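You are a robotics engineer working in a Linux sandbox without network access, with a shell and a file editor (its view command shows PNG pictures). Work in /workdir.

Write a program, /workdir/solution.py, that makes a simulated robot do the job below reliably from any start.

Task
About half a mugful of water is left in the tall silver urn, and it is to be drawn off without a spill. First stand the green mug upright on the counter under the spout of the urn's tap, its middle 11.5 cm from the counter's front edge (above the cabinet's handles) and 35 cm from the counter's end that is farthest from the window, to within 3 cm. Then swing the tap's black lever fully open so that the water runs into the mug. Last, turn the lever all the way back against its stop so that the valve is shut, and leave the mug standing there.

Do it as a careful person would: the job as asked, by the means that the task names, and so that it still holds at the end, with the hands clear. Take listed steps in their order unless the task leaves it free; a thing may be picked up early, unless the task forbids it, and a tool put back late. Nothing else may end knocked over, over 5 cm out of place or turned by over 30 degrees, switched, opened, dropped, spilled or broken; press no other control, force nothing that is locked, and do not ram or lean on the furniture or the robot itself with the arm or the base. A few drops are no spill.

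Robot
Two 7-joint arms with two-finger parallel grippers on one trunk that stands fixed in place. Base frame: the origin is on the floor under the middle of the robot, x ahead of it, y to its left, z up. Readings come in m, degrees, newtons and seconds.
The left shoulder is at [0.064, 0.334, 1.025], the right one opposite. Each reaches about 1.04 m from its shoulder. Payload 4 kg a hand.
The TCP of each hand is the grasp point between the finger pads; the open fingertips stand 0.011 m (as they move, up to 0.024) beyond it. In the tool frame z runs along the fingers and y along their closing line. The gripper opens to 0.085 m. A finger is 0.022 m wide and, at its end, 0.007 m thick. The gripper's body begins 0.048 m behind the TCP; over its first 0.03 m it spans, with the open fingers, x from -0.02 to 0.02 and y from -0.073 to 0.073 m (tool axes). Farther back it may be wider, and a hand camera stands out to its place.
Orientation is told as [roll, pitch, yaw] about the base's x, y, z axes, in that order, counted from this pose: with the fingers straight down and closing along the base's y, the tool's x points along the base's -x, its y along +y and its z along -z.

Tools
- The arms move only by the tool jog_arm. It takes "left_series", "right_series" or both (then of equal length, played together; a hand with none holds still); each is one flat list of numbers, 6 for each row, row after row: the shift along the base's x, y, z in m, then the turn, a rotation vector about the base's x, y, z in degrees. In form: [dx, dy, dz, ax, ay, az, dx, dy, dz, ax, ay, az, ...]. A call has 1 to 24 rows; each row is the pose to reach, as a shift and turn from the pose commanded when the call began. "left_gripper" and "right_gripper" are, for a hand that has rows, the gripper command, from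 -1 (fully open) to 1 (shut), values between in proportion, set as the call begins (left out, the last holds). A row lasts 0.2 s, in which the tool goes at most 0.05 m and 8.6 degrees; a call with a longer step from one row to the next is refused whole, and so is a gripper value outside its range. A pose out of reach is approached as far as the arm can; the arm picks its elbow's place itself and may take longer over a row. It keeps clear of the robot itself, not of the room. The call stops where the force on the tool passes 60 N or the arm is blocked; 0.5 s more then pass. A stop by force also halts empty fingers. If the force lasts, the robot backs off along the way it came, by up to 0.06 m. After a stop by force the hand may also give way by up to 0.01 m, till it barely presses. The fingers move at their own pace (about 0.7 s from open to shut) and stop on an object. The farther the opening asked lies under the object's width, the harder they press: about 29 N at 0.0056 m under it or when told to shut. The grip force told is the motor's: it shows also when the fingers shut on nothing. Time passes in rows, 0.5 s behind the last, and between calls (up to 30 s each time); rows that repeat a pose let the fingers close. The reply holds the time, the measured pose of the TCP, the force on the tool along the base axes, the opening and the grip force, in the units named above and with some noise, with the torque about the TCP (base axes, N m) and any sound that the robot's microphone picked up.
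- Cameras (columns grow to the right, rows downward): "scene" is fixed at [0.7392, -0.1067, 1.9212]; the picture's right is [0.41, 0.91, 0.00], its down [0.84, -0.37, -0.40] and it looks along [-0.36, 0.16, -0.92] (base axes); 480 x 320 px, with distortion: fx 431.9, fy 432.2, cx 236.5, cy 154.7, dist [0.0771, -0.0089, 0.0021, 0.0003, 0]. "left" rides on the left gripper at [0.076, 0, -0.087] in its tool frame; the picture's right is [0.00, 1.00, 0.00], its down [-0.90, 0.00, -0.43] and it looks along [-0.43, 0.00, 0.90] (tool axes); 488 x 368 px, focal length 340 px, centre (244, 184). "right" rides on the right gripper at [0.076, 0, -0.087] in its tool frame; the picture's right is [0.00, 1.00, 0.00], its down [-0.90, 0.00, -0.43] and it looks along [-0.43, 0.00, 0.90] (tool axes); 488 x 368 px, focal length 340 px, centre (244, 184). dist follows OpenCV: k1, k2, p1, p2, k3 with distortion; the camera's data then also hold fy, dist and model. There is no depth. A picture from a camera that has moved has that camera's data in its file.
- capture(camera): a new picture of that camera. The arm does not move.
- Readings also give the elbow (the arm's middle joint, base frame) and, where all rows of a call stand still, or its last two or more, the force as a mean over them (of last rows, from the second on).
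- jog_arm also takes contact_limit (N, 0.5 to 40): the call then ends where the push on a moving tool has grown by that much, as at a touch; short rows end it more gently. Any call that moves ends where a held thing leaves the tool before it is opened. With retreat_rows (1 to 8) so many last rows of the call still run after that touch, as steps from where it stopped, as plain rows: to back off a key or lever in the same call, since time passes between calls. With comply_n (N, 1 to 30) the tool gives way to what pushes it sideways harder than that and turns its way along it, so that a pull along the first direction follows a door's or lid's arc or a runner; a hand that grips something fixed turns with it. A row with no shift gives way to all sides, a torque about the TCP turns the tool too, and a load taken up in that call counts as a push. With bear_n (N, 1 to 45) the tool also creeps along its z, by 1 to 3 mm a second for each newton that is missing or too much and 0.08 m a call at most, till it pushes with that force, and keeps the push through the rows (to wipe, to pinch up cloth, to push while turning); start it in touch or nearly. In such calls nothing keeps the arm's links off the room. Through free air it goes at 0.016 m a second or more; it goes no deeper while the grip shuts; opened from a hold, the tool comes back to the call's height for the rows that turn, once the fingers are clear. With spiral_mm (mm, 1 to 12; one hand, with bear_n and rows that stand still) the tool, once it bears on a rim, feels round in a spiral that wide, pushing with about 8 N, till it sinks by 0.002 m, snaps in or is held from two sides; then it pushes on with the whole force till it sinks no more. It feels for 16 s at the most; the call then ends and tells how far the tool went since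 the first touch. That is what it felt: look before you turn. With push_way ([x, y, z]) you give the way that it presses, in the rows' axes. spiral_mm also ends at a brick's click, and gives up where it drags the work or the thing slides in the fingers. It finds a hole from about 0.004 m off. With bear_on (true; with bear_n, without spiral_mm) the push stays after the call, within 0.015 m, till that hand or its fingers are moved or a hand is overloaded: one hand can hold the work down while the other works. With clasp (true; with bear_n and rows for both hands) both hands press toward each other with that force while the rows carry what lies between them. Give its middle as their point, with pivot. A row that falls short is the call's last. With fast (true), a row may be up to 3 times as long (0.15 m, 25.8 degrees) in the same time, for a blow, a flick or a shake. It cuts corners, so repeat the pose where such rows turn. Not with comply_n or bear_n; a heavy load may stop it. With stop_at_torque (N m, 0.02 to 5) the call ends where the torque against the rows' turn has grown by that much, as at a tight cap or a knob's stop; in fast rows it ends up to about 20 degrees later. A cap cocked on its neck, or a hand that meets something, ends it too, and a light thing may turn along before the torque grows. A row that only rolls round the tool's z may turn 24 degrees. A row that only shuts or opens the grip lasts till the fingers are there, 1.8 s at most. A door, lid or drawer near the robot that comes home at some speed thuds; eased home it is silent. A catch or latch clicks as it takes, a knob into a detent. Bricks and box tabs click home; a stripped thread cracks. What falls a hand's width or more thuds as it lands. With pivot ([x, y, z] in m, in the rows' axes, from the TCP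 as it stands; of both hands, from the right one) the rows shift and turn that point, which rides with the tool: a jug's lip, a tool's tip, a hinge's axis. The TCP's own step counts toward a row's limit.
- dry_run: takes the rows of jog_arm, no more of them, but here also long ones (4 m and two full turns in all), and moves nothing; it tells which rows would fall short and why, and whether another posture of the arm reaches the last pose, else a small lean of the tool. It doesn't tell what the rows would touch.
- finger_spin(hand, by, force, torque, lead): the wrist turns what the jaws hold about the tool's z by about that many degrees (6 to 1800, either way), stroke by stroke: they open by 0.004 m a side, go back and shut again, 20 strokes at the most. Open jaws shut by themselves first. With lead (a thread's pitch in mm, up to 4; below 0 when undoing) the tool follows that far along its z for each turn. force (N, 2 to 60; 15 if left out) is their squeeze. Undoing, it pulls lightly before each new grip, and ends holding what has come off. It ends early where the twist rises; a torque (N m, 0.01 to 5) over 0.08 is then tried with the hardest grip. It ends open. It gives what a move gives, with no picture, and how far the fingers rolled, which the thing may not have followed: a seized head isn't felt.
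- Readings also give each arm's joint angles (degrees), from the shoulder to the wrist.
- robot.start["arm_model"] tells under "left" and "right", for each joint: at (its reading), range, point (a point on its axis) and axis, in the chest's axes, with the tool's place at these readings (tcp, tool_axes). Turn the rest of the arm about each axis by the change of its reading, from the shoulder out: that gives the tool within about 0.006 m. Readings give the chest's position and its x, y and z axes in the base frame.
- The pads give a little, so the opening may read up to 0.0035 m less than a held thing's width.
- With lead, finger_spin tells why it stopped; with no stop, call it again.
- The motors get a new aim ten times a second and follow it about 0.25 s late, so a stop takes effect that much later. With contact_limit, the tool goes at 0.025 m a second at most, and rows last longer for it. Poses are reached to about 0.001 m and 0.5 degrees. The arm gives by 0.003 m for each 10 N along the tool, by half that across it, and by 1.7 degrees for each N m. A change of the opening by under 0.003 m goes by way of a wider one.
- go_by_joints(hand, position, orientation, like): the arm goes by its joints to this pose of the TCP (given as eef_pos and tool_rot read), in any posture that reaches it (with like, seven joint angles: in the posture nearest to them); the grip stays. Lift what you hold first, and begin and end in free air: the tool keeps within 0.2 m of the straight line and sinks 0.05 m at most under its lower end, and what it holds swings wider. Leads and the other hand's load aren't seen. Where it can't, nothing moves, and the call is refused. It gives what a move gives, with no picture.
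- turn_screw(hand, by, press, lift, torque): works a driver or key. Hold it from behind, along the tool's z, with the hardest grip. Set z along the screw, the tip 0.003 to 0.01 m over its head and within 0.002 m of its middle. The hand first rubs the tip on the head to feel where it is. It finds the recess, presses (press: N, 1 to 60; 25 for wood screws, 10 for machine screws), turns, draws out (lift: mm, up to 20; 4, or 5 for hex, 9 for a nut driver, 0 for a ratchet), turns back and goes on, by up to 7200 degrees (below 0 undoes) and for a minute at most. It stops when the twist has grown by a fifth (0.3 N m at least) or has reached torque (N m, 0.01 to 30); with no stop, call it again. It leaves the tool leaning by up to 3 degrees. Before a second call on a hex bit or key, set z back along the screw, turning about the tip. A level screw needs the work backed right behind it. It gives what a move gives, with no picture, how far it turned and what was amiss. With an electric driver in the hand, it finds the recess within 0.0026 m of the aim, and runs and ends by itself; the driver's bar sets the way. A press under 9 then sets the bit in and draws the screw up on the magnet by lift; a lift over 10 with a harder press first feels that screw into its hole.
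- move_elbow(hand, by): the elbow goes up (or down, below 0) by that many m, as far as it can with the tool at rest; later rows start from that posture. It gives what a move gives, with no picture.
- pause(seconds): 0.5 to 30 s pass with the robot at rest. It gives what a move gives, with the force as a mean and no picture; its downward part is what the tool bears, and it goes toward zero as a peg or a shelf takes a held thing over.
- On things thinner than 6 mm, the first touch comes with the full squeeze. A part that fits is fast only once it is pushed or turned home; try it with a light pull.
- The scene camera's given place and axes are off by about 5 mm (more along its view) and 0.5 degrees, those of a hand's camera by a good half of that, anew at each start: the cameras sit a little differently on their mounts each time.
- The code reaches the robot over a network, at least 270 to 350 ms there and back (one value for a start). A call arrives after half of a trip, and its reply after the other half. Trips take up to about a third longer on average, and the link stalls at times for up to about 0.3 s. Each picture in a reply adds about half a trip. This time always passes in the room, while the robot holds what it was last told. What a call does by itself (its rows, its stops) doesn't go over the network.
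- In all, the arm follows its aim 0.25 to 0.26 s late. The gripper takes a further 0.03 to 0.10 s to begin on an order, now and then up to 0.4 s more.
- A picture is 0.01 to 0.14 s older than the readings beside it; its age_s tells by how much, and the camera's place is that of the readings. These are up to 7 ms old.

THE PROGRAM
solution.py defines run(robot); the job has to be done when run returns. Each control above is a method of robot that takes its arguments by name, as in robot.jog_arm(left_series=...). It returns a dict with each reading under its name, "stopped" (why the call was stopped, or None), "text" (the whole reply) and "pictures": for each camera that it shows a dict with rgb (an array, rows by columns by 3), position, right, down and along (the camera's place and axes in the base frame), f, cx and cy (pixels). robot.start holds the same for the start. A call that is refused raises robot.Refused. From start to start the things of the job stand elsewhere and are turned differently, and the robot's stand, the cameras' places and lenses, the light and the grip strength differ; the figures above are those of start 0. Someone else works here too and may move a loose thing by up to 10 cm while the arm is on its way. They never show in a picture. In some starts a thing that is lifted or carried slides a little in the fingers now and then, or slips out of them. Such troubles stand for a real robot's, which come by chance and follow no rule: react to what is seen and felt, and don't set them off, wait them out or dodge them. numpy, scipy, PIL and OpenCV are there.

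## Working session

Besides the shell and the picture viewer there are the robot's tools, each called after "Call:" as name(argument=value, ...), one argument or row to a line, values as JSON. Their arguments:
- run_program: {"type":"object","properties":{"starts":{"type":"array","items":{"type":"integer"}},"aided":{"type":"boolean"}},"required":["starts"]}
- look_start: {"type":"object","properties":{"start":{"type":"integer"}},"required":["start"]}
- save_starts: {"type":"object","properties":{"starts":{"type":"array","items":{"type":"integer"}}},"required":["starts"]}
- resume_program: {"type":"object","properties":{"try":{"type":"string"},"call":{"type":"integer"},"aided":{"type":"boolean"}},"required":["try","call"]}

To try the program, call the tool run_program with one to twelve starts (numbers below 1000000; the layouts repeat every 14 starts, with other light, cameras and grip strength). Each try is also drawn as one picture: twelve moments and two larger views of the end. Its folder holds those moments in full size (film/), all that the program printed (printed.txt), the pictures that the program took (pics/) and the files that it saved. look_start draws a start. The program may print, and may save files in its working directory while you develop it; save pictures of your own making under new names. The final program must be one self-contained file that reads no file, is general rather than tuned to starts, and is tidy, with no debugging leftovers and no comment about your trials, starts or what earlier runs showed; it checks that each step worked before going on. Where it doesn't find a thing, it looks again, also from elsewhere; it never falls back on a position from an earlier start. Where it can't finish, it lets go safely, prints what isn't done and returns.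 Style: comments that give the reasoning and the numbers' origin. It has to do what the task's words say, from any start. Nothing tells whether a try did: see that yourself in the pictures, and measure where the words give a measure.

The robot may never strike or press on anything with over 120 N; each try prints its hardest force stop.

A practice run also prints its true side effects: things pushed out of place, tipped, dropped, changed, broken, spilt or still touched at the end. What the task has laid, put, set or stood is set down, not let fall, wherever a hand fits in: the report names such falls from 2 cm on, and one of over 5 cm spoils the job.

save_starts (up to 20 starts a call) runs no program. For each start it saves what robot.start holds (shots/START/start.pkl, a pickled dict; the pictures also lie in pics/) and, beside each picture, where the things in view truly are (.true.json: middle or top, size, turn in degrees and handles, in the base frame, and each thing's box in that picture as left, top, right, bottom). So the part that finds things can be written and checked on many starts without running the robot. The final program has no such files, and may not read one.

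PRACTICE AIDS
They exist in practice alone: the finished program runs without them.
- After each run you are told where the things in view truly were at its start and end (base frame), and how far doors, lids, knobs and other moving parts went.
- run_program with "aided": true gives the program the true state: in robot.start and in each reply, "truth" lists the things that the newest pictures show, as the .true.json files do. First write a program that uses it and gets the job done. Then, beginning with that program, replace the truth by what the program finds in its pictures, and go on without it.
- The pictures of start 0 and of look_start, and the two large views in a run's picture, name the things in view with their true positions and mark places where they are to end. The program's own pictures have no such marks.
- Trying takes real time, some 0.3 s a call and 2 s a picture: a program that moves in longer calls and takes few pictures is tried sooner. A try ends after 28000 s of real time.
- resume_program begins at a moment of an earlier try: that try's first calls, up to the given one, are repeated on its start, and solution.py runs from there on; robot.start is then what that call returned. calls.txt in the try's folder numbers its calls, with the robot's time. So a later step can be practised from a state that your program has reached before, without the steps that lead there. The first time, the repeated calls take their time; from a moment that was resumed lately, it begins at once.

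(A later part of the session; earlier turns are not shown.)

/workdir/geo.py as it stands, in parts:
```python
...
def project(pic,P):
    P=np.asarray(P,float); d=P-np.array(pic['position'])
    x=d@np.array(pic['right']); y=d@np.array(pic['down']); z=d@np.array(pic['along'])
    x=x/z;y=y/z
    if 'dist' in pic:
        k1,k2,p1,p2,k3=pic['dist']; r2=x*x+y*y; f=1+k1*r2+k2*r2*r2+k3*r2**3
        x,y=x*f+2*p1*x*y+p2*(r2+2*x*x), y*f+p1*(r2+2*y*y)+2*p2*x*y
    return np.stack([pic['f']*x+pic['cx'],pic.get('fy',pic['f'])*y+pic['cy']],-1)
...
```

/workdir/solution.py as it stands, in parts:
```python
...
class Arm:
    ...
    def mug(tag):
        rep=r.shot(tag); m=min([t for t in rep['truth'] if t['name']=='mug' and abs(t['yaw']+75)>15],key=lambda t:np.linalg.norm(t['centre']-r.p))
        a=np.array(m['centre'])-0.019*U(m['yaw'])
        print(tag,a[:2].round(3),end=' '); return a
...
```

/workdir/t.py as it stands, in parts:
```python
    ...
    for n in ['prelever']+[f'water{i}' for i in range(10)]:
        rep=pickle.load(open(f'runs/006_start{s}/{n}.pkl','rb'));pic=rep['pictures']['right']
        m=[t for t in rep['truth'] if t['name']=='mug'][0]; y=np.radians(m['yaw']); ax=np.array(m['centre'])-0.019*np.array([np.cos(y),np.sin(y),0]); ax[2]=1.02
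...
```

```bash
cd /workdir; mkdir -p src; cat > src/a_head.py <<'E'
"""Draw the urn's water off into the green mug.

The right hand does the work; the left one is only moved out of its way.
  1. Find the counter's corner, the tap and both mugs in the pictures.
  2. Carry the green mug to just in front of the tap, handle outward, then take
     it again from lower down and slide it under the spout.
  3. Swing the lever to its open stop and wait until the water has run out.
  4. Swing the lever back and press it against its stop.

Places are in metres in the base frame and angles in degrees.  A "heading" is a
level direction, counted from the base's x towards its y.  The sizes of things
were measured in pictures from the hand cameras; where they stand is found anew
each time.
"""
from collections import namedtuple
from itertools import product

import cv2
import numpy as np
from scipy.spatial.transform import Rotation

UP = np.array([0.0, 0.0, 1.0])

# The task's place for the mug, from the counter's front edge and from its end.
FROM_FRONT, FROM_END, PLACE_TOLERANCE = 0.115, 0.35, 0.03

# The counter's top above the floor.  The heights below count from it.
COUNTER_Z = 0.925

# Both mugs.  The handle is a half ring on the wall.
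MUG_RADIUS, MUG_HEIGHT = 0.039, 0.095
HANDLE_REACH, HANDLE_WIDTH, HANDLE_MIDDLE, HANDLE_TOP = 0.077, 0.014, 0.055, 0.088

# The urn and its tap.  The spout is straight below the lever's pivot, and its
# tip is only 6 mm higher than a mug.  The lever swings outward from upright.
URN_RADIUS, URN_FOOT_RADIUS, AXIS_TO_SPOUT = 0.128, 0.122, 0.166
SPOUT_TIP, TAP_RADIUS, PIVOT_HEIGHT = 0.101, 0.011, 0.148
LEVER_LENGTH, LEVER_WIDTH, LEVER_THICKNESS, LEVER_OPEN = 0.050, 0.018, 0.011, 60.0

# The hand camera's place in the tool frame, and the gripper's full opening.
CAMERA_IN_TOOL = np.array([0.076, 0.0, -0.087])
FULL_OPENING = 0.085

Counter = namedtuple("Counter", "corner along inward")  # along its front edge; away from it
Tap = namedtuple("Tap", "foot outward")                 # the counter below the spout; heading
Mug = namedtuple("Mug", "foot handle")                  # middle of its bottom; heading or None


class Unfinished(Exception):
    """A step did not work, also when it was tried again."""


# ------------------------------------------------------------------ geometry

def way(heading):
    """Level unit vector(s) of a heading."""
    a = np.radians(heading)
    return np.stack([np.cos(a), np.sin(a), np.zeros_like(a)], axis=-1)


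def heading_of(vector):
    return float(np.degrees(np.arctan2(vector[1], vector[0])))


def wrap(angle):
    return (angle + 180.0) % 360.0 - 180.0


def apart(a, b):
    """Level distance between two places."""
    return float(np.hypot(a[0] - b[0], a[1] - b[1]))


def box_corners(*ranges):
    return np.array(list(product(*ranges)), float)


def tool_axes(heading, tilt):
    """Tool axes (columns) with the fingers swung up from straight down by
    tilt towards heading, closing level, and the camera on the upper side."""
    t = np.radians(tilt)
    x = np.cos(t) * way(heading) + np.sin(t) * UP
    z = np.sin(t) * way(heading) - np.cos(t) * UP
    return np.column_stack([x, np.cross(z, x), z])


def read_pose(reply, hand):
    turn = Rotation.from_euler("xyz", reply[hand + "_tool_rot"], degrees=True)
    return np.array(reply[hand + "_eef_pos"]), turn.as_matrix() @ np.diag([-1.0, 1.0, -1.0])


def turn_between(axes_from, axes_to):
    return Rotation.from_matrix(axes_to @ axes_from.T).as_rotvec(degrees=True)


def best_near(score, start, steps, rounds=3, reach=2):
    """Maximise score on a grid round start whose steps halve in each round."""
    best, steps = np.array(start, float), np.array(steps, float)
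    offsets = np.array(list(product(range(-reach, reach + 1), repeat=len(best))))
    for _ in range(rounds):
        best = max(best + offsets * steps, key=score)
        steps = steps / 2
    return best, score(best)


E
cat > src/b_see.py <<'E'
# ------------------------------------------------------------------ pictures

class View:
    """One picture with its camera.  The colour measures are ratios and
    logarithms, so that they do not depend on the exposure."""

    def __init__(self, picture):
        self.picture = picture
        self.eye = np.array(picture["position"], float)
        self.axes = np.array([picture["right"], picture["down"], picture["along"]], float)
        rgb = cv2.GaussianBlur(picture["rgb"].astype(np.float32), (0, 0), 0.6)
        self.colour = np.log(rgb + 6.0)             # + 6 keeps the grain of black parts small
        red, green, blue = np.moveaxis(self.colour, 2, 0)
        self.light = (red + green) / 2              # without blue: the wall counts as dark
        self.green = green - np.maximum(red, blue)  # counter about 0, green mug 0.3 to 0.7
        self.blue = blue - red                      # white glaze is bluer than the counter
        self.hidden = np.zeros(red.shape, np.uint8)

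    def local(self, points):
        return (np.asarray(points) - self.eye) @ self.axes.T

    def pixels(self, points):
        return self.local_pixels(self.local(points))

    def local_pixels(self, local):
        picture = self.picture
        depth = np.maximum(local[..., 2], 1e-3)
        x, y = local[..., 0] / depth, local[..., 1] / depth
        if "dist" in picture:
            k1, k2, p1, p2, k3 = picture["dist"]
            r2 = np.minimum(x * x + y * y, 2.0)     # the lens model folds back far outside
            k = 1 + r2 * (k1 + r2 * (k2 + r2 * k3))
            x, y = (x * k + 2 * p1 * x * y + p2 * (r2 + 2 * x * x),
                    y * k + 2 * p2 * x * y + p1 * (r2 + 2 * y * y))
        return np.stack([picture["f"] * x + picture["cx"],
                         picture.get("fy", picture["f"]) * y + picture["cy"]], axis=-1)

    def outline(self, points):
        """Mask of the convex outline of these points."""
        mask = np.zeros_like(self.hidden)
        pixels = np.clip(self.pixels(points), -5000, 5000).round().astype(np.int32)
        cv2.fillConvexPoly(mask, cv2.convexHull(pixels), 1)
        return mask

    def visible(self, image):
        """The image with NaN where the camera's own fingers are."""
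        image = image.copy()
        image[self.hidden > 0] = np.nan
        return image

    def sample(self, image, points):
        return sample_pixels(image, self.pixels(points))


def sample_pixels(image, pixels):
    """Image values at these pixels (1 or 2 leading axes); NaN outside it."""
    grid = np.atleast_2d(pixels[..., 0]), np.atleast_2d(pixels[..., 1])
    values = cv2.remap(image, grid[0].astype(np.float32), grid[1].astype(np.float32),
                       cv2.INTER_LINEAR, borderValue=(np.nan,) * 4)
    return values.reshape(pixels.shape[:-1] + image.shape[2:])


def contrast(difference, cap):
    """Differences as votes from -1 to 1, so that no single strong edge
    decides a fit; what cannot be seen does not vote."""
    return np.nan_to_num(np.clip(difference / cap, -1, 1))


def edge_votes(image, corners, cap, closed=True):
    """Votes that the image is darker on the left of this line of pixels."""
    ends = np.roll(corners, -1, axis=0) if closed else corners[1:]
    pixels, normals = [], []
    for a, b in zip(corners, ends):
        length = np.linalg.norm(b - a)
        count = int(length / 1.5)
        if count:
            pixels.append(a + (b - a) * (np.arange(count)[:, None] + 0.5) / count)
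            normals.append(np.tile([b[1] - a[1], a[0] - b[0]], (count, 1)) / length)
    pixels, normals = np.vstack(pixels), 1.3 * np.vstack(normals)
    step = sample_pixels(image, pixels + normals) - sample_pixels(image, pixels - normals)
    return np.nan_to_num(np.tanh(step / cap))


class HandCamera:
    """The right hand's camera.  Its given place is off by about 3 mm, which is
    all the room that the open fingers have beside a mug.  So it is corrected
    by where the fingers appear in its own pictures."""

    def __init__(self, start):
        view = View(start["pictures"]["right"])
        position, axes = read_pose(start, "right")
        self.tool_origin, self.tool_turn = view.local(position), view.axes @ axes
        self.shift = np.zeros(3)

    def from_tool(self, points):
        return self.tool_origin + points @ self.tool_turn.T

    def calibrate(self, pictures):
        """Fit the dark fingertips' outlines.  In the mean of several pictures
        with open fingers the background blurs and the fingers stay sharp."""
        views = [View(picture) for picture in pictures]
        light = np.mean([view.colour.mean(axis=2) for view in views], axis=0)
        y = FULL_OPENING / 2
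        tip = np.array([[-0.011, y, -0.012], [-0.011, y, 0.011],
                        [0.011, y, 0.011], [0.011, y + 0.007, 0.011]])
        lines = self.from_tool(tip), self.from_tool(tip[::-1] * [1, -1, 1])

        def score(shift):
            return np.mean([edge_votes(light, views[0].local_pixels(line + shift), 0.8,
                                       closed=False).mean() for line in lines])

        shift, _ = best_near(score, np.zeros(3), [0.002] * 3, rounds=1, reach=3)
        shift, quality = best_near(score, shift, [0.001] * 3)
        if quality > 0.15:
            self.shift = shift
        return quality

    def view(self, picture, gap):
        view = View(picture)
        tips = 0.012 + 0.013 * np.sqrt(max(0.0, 1 - gap / FULL_OPENING))  # they advance in closing
        for side in (1, -1):
            pad = box_corners((-0.012, 0.012), (gap / 2 - 0.001, gap / 2 + 0.015), (-0.03, tips))
            knuckle = box_corners((-0.021, 0.021), (min(gap / 2, 0.03), 0.075), (-0.05, tips - 0.034))
            for part in (pad, knuckle):
                local = self.from_tool(part * [1, side, 1]) + self.shift
                view.hidden |= view.outline(view.eye + local @ view.axes)
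        view.eye = view.eye - self.shift @ view.axes
        return view


# ------------------------------------------------------------------- counter

def counter_at(x, y, heading):
    return Counter(np.array([x, y, COUNTER_Z]), way(heading), way(heading + 90))


def search_counter(view):
    """The counter's free corner, to about 1 cm, or None.  The robot stands at
    that corner, with the front edge running off to its right and the end that
    is farthest from the window to its left.  The top is lighter than all that
    lies beyond those two edges."""
    cell, length = 0.005, 70                        # the first 35 cm of each edge vote
    ticks = np.arange(-0.3, 0.7, cell)
    origin = np.array([0.25, 0.0, COUNTER_Z])       # the search spans 30 cm round this
    light = view.visible(view.light)
    best = (0.0, None)
    for heading in range(-80, -9, 2):
        along, inward = way(heading), way(heading + 90)
        grid = origin + ticks[:, None, None] * along + ticks[None, :, None] * inward
        top = view.sample(light, grid)
        front = contrast(np.roll(top, -1, 1) - np.roll(top, 1, 1), 0.5)
        end = contrast(np.roll(top, -1, 0) - np.roll(top, 1, 0), 0.5)
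        front = cv2.blur(front, (1, length), anchor=(0, 0))[:120, :120]
        end = cv2.blur(end, (length, 1), anchor=(0, 0))[:120, :120]
        score = np.minimum(front, end) + 0.5 * (front + end)
        i, j = np.unravel_index(score.argmax(), score.shape)
        if min(front[i, j], end[i, j]) > 0.3 and score[i, j] > best[0]:
            best = (score[i, j], counter_at(*grid[i, j, :2], heading))
    return best[1]


def refine_counter(view, rough):
    """Fit both edges in a picture from above the top; None if they are not there."""
    light = view.visible(view.light)
    ticks = np.linspace(0.02, 0.40, 96)[:, None]

    def votes(pose):
        counter = counter_at(*pose)
        result = []
        for run, across in ((counter.along, counter.inward), (counter.inward, counter.along)):
            edge = counter.corner + ticks * run
            step = view.sample(light, edge + 0.002 * across) - view.sample(light, edge - 0.002 * across)
            result.append(np.nan_to_num(np.tanh(step / 0.6)).mean())
        return result

    def score(pose):
        return sum(votes(pose))

    start = [*rough.corner[:2], heading_of(rough.along)]
    pose, _ = best_near(score, start, [0.004, 0.004, 0.8], rounds=1, reach=6)
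    pose, _ = best_near(score, pose, [0.002, 0.002, 0.4])
    return counter_at(*pose) if min(votes(pose)) > 0.2 else None


def stated_place(counter):
    return counter.corner + FROM_END * counter.along + FROM_FRONT * counter.inward


# ----------------------------------------------------------------------- tap

def lever_way(tap, angle):
    a = np.radians(angle)
    return np.cos(a) * UP + np.sin(a) * way(tap.outward)


def lever_score(view, tap, angle):
    """How well the black lever's outline fits the picture, up to 1."""
    # Its edges are rounded by 3 mm: three boxes, each set in by 2 mm in two ways.
    half = np.array([LEVER_THICKNESS, LEVER_WIDTH, LEVER_LENGTH]) / 2
    corners = np.vstack([box_corners(*[(-h, h) for h in half - 0.002 * (1 - row)]) for row in np.eye(3)])
    axes = np.array([lever_way(tap, angle + 90), way(tap.outward + 90), lever_way(tap, angle)])
    points = tap.foot + PIVOT_HEIGHT * UP + (corners + [0, 0, half[2]]) @ axes
    hull = cv2.convexHull(view.pixels(points).astype(np.float32))[:, 0]
    return edge_votes(view.light, hull, 0.6).mean()


def find_outward(views, foot, guess):
    """Heading from the urn's axis to the spout, from the urn's black foot ring."""
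    def score(pose):
        ring = way(pose[0] + np.linspace(-60, 60, 81))
        axis = foot - AXIS_TO_SPOUT * way(pose[0])
        return np.mean([contrast(
            view.sample(view.light, axis + (URN_FOOT_RADIUS + pose[1] + 0.006) * ring)
            - view.sample(view.light, axis + (URN_FOOT_RADIUS + pose[1]) * ring + 0.005 * UP), 1.0)
            for view in views])

    pose = max(((guess + turn, 0.0) for turn in range(-60, 61)), key=score)
    pose, quality = best_near(score, pose, [1.0, 0.001], rounds=2)
    return pose[0], quality


def find_tap(views, counter):
    """The tap, from pictures of its upright lever from two sides, or None.
    The spout is over the mug's place, so it is sought within 8 cm of that."""
    ticks = np.arange(-0.08, 0.08, 0.002)
    feet = stated_place(counter) + ticks[:, None, None] * way(0) + ticks[None, :, None] * way(90)
    dark = np.zeros(feet.shape[:2])
    for view in views:
        aside = 0.014 * view.axes[0]
        for height in np.linspace(0.008, LEVER_LENGTH - 0.005, 6):
            middle = feet + (PIVOT_HEIGHT + height) * UP
            beside = np.minimum(view.sample(view.light, middle + aside),
                                view.sample(view.light, middle - aside))
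            dark += contrast(beside - view.sample(view.light, middle), 1.0)
    foot = feet[np.unravel_index(dark.argmax(), dark.shape)]
    outward = heading_of(-counter.along)
    for _ in range(2):                              # the two fits each need the other's result
        outward, ring = find_outward(views, foot, outward)
        foot, lever = best_near(
            lambda at: np.mean([lever_score(view, Tap(at, outward), 0) for view in views]),
            foot, [0.0015] * 3)
    if lever < 0.3 or ring < 0.3 or abs(foot[2] - COUNTER_Z) > 0.008:
        return None
    return Tap(foot, outward)


def lever_angle(view, tap):
    """The lever's angle from upright, or None if it is not seen."""
    def score(pose):                                # 2 mm of play for the camera's errors
        return lever_score(view, tap._replace(foot=tap.foot + pose[1:] @ view.axes[:2]), pose[0])

    pose = max(((angle, 0.0, 0.0) for angle in range(-6, 70, 2)), key=lambda p: score(np.array(p)))
    pose, quality = best_near(score, pose, [1.5, 0.0006, 0.0006])
    return pose[0] if quality > 0.3 else None


# ---------------------------------------------------------------------- mugs

RING = way(np.arange(0, 360, 5.0))


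def mug_outline(view, foot):
    rim = foot + (MUG_RADIUS + 0.001) * RING
    return view.outline(np.vstack([rim, rim + MUG_HEIGHT * UP]))


def find_rims(view, counter):
    """Feet of the things on the counter that have a mug's rim, best first.
    Mapped onto the level plane at its height, a rim is a circle of known size
    from whatever side it is seen."""
    cell = 0.0015
    ticks = np.arange(-0.04, 0.62, cell)
    grid = counter.corner + ticks[:, None, None] * counter.along + ticks[None, :, None] * counter.inward
    plane = view.sample(view.visible(view.colour), grid + MUG_HEIGHT * UP)
    d0, d1 = (np.nan_to_num(cv2.Sobel(plane, cv2.CV_32F, *order, ksize=3)) / 8
              for order in ((0, 1), (1, 0)))
    j00, j01, j11 = (cv2.GaussianBlur((a * b).sum(axis=2), (0, 0), 1.0)
                     for a, b in ((d0, d0), (d0, d1), (d1, d1)))
    score = np.zeros(j00.shape, np.float32)
    for c, s, _ in RING:
        across = np.sqrt(np.maximum(j00 * c * c + 2 * j01 * c * s + j11 * s * s, 0))
        along = np.sqrt(np.maximum(j00 * s * s - 2 * j01 * c * s + j11 * c * c, 0))
        shift = -(MUG_RADIUS - 0.002) / cell * np.array([c, s])   # the wall's middle
        score += np.roll(contrast(across - along, 0.08), shift.round().astype(int), (0, 1)) / len(RING)
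    on_top = ticks > 0.01
    score *= on_top[:, None] & on_top[None, :]
    rims = []
    while score.max() > 0.25 and len(rims) < 6:
        foot = grid[np.unravel_index(score.argmax(), score.shape)]
        rims.append((foot, float(score.max())))
        score[np.linalg.norm(grid - foot, axis=2) < 1.7 * MUG_RADIUS] = 0
    return rims


def find_handle(view, foot, belongs):
    """Heading of a mug's handle, or None.  belongs is an image that is 1 where
    the colour is the mug's and -1 where it is not."""
    belongs = view.visible(belongs)
    belongs[mug_outline(view, foot) > 0] = np.nan
    bow = np.radians(np.linspace(-70, 80, 16))
    radius = HANDLE_REACH - MUG_RADIUS - 0.005      # of the ring's middle line
    out = np.repeat(MUG_RADIUS + radius * np.cos(bow), 3)[:, None]
    height = np.repeat(HANDLE_MIDDLE + 0.85 * radius * np.sin(bow), 3)[:, None]
    aside = np.tile([-0.005, 0.0, 0.005], len(bow))[:, None]
    headings = np.arange(-180.0, 180.0, 2.0)[:, None]
    points = foot + out * way(headings) + aside * way(headings + 90) + height * UP
    score = np.nan_to_num(view.sample(belongs, points)).mean(axis=1)
    return float(headings[score.argmax(), 0]) if score.max() > 0.15 else None


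def green_votes(view):
    return contrast(view.green - 0.17, 0.1).astype(np.float32)


def find_mugs(view, counter):
    """The green mug and the white one; None for one that is not seen."""
    green = white = None
    for foot, quality in find_rims(view, counter):
        near = view.outline(foot + np.vstack([0.07 * RING + z * UP for z in (0.02, 0.08)])) > 0
        inside = view.outline(foot + 0.03 * RING + MUG_HEIGHT * UP) > 0
        around = near & ~inside & (view.hidden == 0)
        if not around.any() or not inside.any():
            continue
        bluer = view.blue - np.median(view.blue[around])
        handle = find_handle(view, foot, green_votes(view))
        body = (mug_outline(view, foot) > 0) & ~inside
        is_green = (view.green[body] > 0.2).mean() > 0.15 or handle is not None
        if is_green and green is None:
            green = Mug(foot, handle)
        elif not is_green and white is None and quality > 0.4 and np.median(bluer[inside]) > 0.05:
            handle = find_handle(view, foot, contrast(bluer - 0.12, 0.1).astype(np.float32))
            white = Mug(foot, handle)
    return green, white


def refine_green(view, mug):
    """The green mug to about 1 mm, from a close picture; None if it is not
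    standing within 8 mm of where it was thought.  The fit is to the step from
    the white inside to the dark green lip, and its size gives the height."""
    lip = view.visible(view.green - 0.5 * view.light)

    def score(foot):
        rim = foot + MUG_HEIGHT * UP
        step = view.sample(lip, rim + 0.0385 * RING) - view.sample(lip, rim + 0.0362 * RING)
        return np.nan_to_num(np.tanh(step / 0.4)).mean()

    foot, _ = best_near(score, mug.foot, [0.002] * 3, rounds=1, reach=4)
    foot, quality = best_near(score, foot, [0.001] * 3)
    if quality < 0.2 or abs(foot[2] - COUNTER_Z) > 0.008:
        return None
    handle = find_handle(view, foot, green_votes(view))
    return Mug(np.array([*foot[:2], COUNTER_Z]), mug.handle if handle is None else handle)


E
cat > ev.py <<'E'
import pickle,glob,time,sys,os
exec(open('src/a_head.py').read()+open('src/b_see.py').read())
np.set_printoptions(precision=1,suppress=True,linewidth=200)
def L(d,n):
    return pickle.load(open(f'{d}/{n}.pkl','rb'))
def truth(rep):
    T=rep['truth']; ms=[Mug(np.array(t['centre'])-0.019*way(t['yaw']),t['yaw']) for t in T if t['name']=='mug']
    g=[m for m in ms if abs(m.handle+75)>12]; w=[m for m in ms if abs(m.handle+75)<=12]
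    return (g+[None])[0],(w+[None])[0]
def err(m,t): return None if m is None else ((m.foot-t.foot)[:2]*1000, None if m.handle is None else round(wrap(m.handle-t.handle)))
if __name__=='__main__':
  for d in sorted(glob.glob('runs/007*')):
    st=L(d,'start'); t0=time.time(); cam=HandCamera(st)
    P={n:L(d,n)['pictures']['right'] for n in ('survey','tap-5','tap-45','far','near','near2','around')}
    q=cam.calibrate([st['pictures']['right'],P['survey'],P['tap-5'],P['tap-45']])
    ctr=np.array([t for t in st['truth'] if t['name']=='tea counter'][0]['top']); corner=ctr+[-0.3338,-0.0758,0]; piv=ctr+[0.0237,-0.2602,0]
    print(d,'cal',cam.shift*1000,round(q,2))
    sv=View(st['pictures']['scene']); c0=search_counter(sv); V={n:cam.view(p,0.0853) for n,p in P.items()}
    c=refine_counter(V['survey'],c0); c1=search_counter(V['survey'])
    print('  counter',(c0.corner-corner)[:2]*1000,heading_of(c0.along),(c1.corner-corner)[:2]*1000,(c.corner-corner)[:2]*1000,round(heading_of(c.along),1),'place',(stated_place(c)-stated_place(counter_at(*corner[:2],-45)))[:2]*1000)
    tap=find_tap([V['tap-5'],V['tap-45']],c); print('  tap',tap and ((tap.foot-piv)*1000,tap.outward,find_outward([V['tap-5'],V['tap-45']],tap.foot,150),lever_score(V['tap-45'],tap,0),lever_angle(V['tap-45'],tap),lever_angle(V['tap-5'],tap)))
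    G,W=truth(L(d,'survey'))
    for n,v in (('scene',View(L(d,'scene')['pictures']['scene'])),('survey',V['survey'])):
        g,w=find_mugs(v,c); print('  ',n,[round(q,2) for f,q in find_rims(v,c)],err(g,G),err(w,W))
    for n in ('far','near','near2','around'):
        G,_=truth(L(d,n)); g,w=find_mugs(V[n],c); r=refine_green(V[n],G._replace(foot=np.array([*(G.foot[:2]+0.003),COUNTER_Z]),handle=None))
        print('  ',n,[round(q,2) for f,q in find_rims(V[n],c)],err(g,G),w is not None,'fine',err(r,G))
    print('  time',round(time.time()-t0,1))
E
python3 ev.py | sed 's/array//g; s/np.float[0-9]*//g'
```

```text
runs/007_start11 cal [ 0.2 -0.2 -2.5] 0.55
  counter [0.2 1. ] -44.0 [10.9 -2.4] [9.2 1.5] -44.7 place [10.1  3.2]
  tap (([-5.9,  3.3,  3.4]), (156.3), ((156.5), (0.31597626)), (0.42466086), (-3.375), (-2.25))
   scene [0.97, 0.77, 0.63, 0.51, 0.48, 0.47] (([-4.9,  1. ]), -1) (([-2.3,  4.4]), -3)
   survey [1.0, 1.0, 0.49, 0.41, 0.39, 0.37] (([-0.7,  1. ]), 1) (([-1.2,  1.2]), 3)
   far [1.0, 0.35, 0.33, 0.31] (([-1.7, -0.1]), 3) False fine (([-0.5, -1.8]), 1)
   near [0.77, 0.34, 0.3] (([3.1, 0.4]), -2) False fine (([ 0.5, -1. ]), 0)
   near2 [1.0, 0.28, 0.25] (([-2.2, -0.6]), 2) False fine (([-0.5, -1. ]), 0)
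   around [0.4, 0.3] None False fine (([0.8, 0.3]), None)
  time 4.2
runs/007_start12 cal [ 1.8 -3.3 -4.5] 0.57
  counter [1.2 8.4] -46.0 [10.6 -1.4] [9.2 0.9] -44.9 place [9.4 1.5]
  tap None
   scene [1.0, 0.84, 0.39, 0.38, 0.36, 0.36] (([-3.2,  4. ]), -1) (([-7.1,  5.1]), 1)
   survey [1.0, 0.99, 0.51, 0.41, 0.39, 0.38] (([-3.1, -2.3]), 1) (([-2.8, -1.2]), -59)
   far [1.0, 0.4, 0.33] (([-3.1, -0.2]), 3) False fine (([-2.8, -3.5]), 1)
   near [1.0, 0.3] (([-4.2, -3.4]), 1) False fine (([-2.2, -3. ]), 1)
   near2 [1.0, 0.3] (([-4.2, -3.4]), 3) False fine (([-2.2, -3. ]), 1)
   around [0.41, 0.27] None True fine (([-1.5, -2.5]), None)
  time 3.8
runs/007_start18 cal [-5.5  3.8  4.8] 0.28
  counter [4.6 5.8] -44.0 [ 1.3 -4.8] [ 3.1 -2.2] -44.9 place [ 3.4 -1.6]
  tap (([-2.4, -4.8,  4.5]), (155.6), ((155.5), (0.41088217)), (0.4717848), (2.0), (1.75))
   scene [0.98, 0.86, 0.64, 0.51, 0.49, 0.48] (([1.4, 3.7]), -3) (([-0.7,  7.1]), -3)
   survey [1.0, 0.95, 0.44, 0.44, 0.41, 0.38] (([1.4, 1.5]), 1) (([-4.9, -1.4]), 5)
   far [1.0, 0.38, 0.3] (([ 4.6, -1.6]), 1) False fine None
   near [0.93, 0.31, 0.28, 0.28] (([-7.1,  1.5]), 9) False fine None
   near2 [0.94, 0.31, 0.29, 0.28, 0.25] (([-6. ,  0.5]), 9) False fine None
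   around [0.46, 0.27] None True fine None
  time 3.9
runs/007_start2 cal [ 2.3 -4.   5.2] 0.5
  counter [7.3 1.1] -44.0 [7.3 1.1] [7.3 1.6] -44.9 place [7.5 2.2]
  tap (([-0.1, -2.4, -5.6]), (155.1), ((155.5), (0.5396015)), (0.49232143), (2.625), (3.0))
   scene [0.96, 0.71, 0.54, 0.49, 0.46, 0.44] (([2. , 7.2]), 1) (([4.7, 4.6]), -99)
   survey [1.0, 1.0, 0.49, 0.4, 0.38, 0.36] (([-2.2,  0.8]), 1) (([-1.7,  0.4]), 3)
   far [1.0, 0.38, 0.29, 0.25] (([-4.3, -1.3]), 3) False fine (([-3.3, -3.3]), 1)
   near [1.0, 0.26, 0.25] (([-4.3, -3.4]), 1) False fine (([-2.5, -2.8]), 1)
   near2 [1.0, 0.28] (([-4.3, -3.4]), 1) False fine (([-2.7, -2.8]), 1)
   around [0.43, 0.3] None True fine (([-1.5, -2.3]), None)
  time 3.8
runs/007_start27 cal [ 1.  -3.3 -0.2] 0.52
  counter [10.6 -2.1] -46.0 [3.7 5. ] [3.6 1.9] -44.9 place [3.9 2.4]
  tap (([ 0.5, -1. , -6. ]), (155.1), ((155.0), (0.58512944)), (0.49978334), (2.625), (2.0))
   scene [1.0, 0.86, 0.52, 0.47, 0.37, 0.37] (([13.7, -4.1]), -5) (([ 3.5, -7.4]), -1)
   survey [1.0, 0.97, 0.48, 0.42, 0.41, 0.37] (([-1.2, -2. ]), -3) (([-8.1,  0. ]), 5)
   far [1.0, 0.33, 0.3, 0.29] (([-5.4, -2. ]), 3) False fine (([-4., -3.]), 1)
   near [1.0, 0.31] (([-3.3, -2. ]), 1) False fine (([-3.2, -2.3]), 1)
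   near2 [1.0, 0.31, 0.29] (([-5.4, -2. ]), 3) False fine (([-3.2, -2.3]), 1)
   around [0.45] None True fine (([-2.2, -1.8]), None)
  time 3.7
runs/007_start5 cal [-5.   2.3  8.8] 0.35
  counter [ 5.1 13.1] -46.0 [4.9 6. ] [4.6 0.6] -44.9 place [4.8 1.2]
  tap (([-1.7, -3. ,  5.2]), (155.6), ((155.5), (0.51036686)), (0.5585848), (1.875), (-6.125))
   scene [1.0, 0.99, 0.52, 0.48, 0.44, 0.44] (([-0.8,  1.4]), -3) (([-2.6,  2.6]), -1)
   survey [1.0, 0.96, 0.58, 0.48, 0.43, 0.42] (([4.5, 4.6]), -1) (([-3.6, -0.6]), 3)
   far [1.0, 0.4, 0.3] (([5.5, 1.4]), 1) False fine None
   near [0.92, 0.31, 0.3] (([ 8.7, -1.7]), -5) False fine None
   near2 [0.93, 0.29, 0.29] (([ 8.7, -1.7]), -5) False fine None
   around [0.48, 0.28, 0.26] None True fine None
  time 3.8
runs/007_start7 cal [ 2.8 -0.2  9.5] 0.51
  counter [-3.2 -9.7] -44.0 [7.3 8.5] [7.8 3.8] -45.0 place [7.8 3.8]
  tap (([ 2.5, -0.1, -4.5]), (155.0), ((155.0), (0.54958105)), (0.4751721), (2.625), (2.375))
   scene [1.0, 0.92, 0.51, 0.43, 0.41, 0.38] (([-3.9, -8.9]), -7) (([-10.4,  -7.8]), 1)
   survey [1.0, 0.98, 0.47, 0.38, 0.38, 0.37] (([-0.7,  2.8]), 3) (([-4.1,  2.8]), 5)
   far [1.0, 0.33, 0.29, 0.28] (([-1.8,  1.7]), 3) False fine (([-1., -1.]), 1)
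   near [1.0, 0.35, 0.29, 0.28] (([-1.8, -0.4]), 1) False fine (([-0.5, -0.3]), 1)
   near2 [1.0, 0.35, 0.3] (([-1.8, -0.4]), 1) False fine (([-0.2, -0.5]), 1)
   around [0.4, 0.26] None True fine (([0.5, 0. ]), None)
  time 3.9
runs/007_start9 cal [1.5 0.  4. ] 0.46
  counter [11.  -9.5] -44.0 [10.7  4.9] [10.5 -0.5] -44.9 place [10.8  0.1]
  tap (([ 1.2, -2.8, -3. ]), (155.1), ((155.5), (0.48203278)), (0.4490495), (3.75), (2.625))
   scene [1.0, 0.85, 0.46, 0.42, 0.37, 0.37] (([ 8.8, -8. ]), -7) (([ 0.3, -7. ]), 3)
   survey [1.0, 0.96, 0.46, 0.39, 0.39, 0.37] (([0.3, 0.5]), 1) (([-0.8,  0.4]), 3)
   far [1.0, 0.36] (([-0.8, -0.6]), 1) False fine (([-0.2, -3. ]), 1)
   near [1.0, 0.34, 0.31] (([-0.8, -2.7]), 1) False fine (([ 0.2, -2.5]), -1)
   near2 [1.0, 0.34, 0.33] (([-0.8, -2.7]), 1) False fine (([ 0.2, -2.8]), -1)
   around [0.44, 0.29] None True fine (([ 1. , -2.5]), None)
  time 3.8
```

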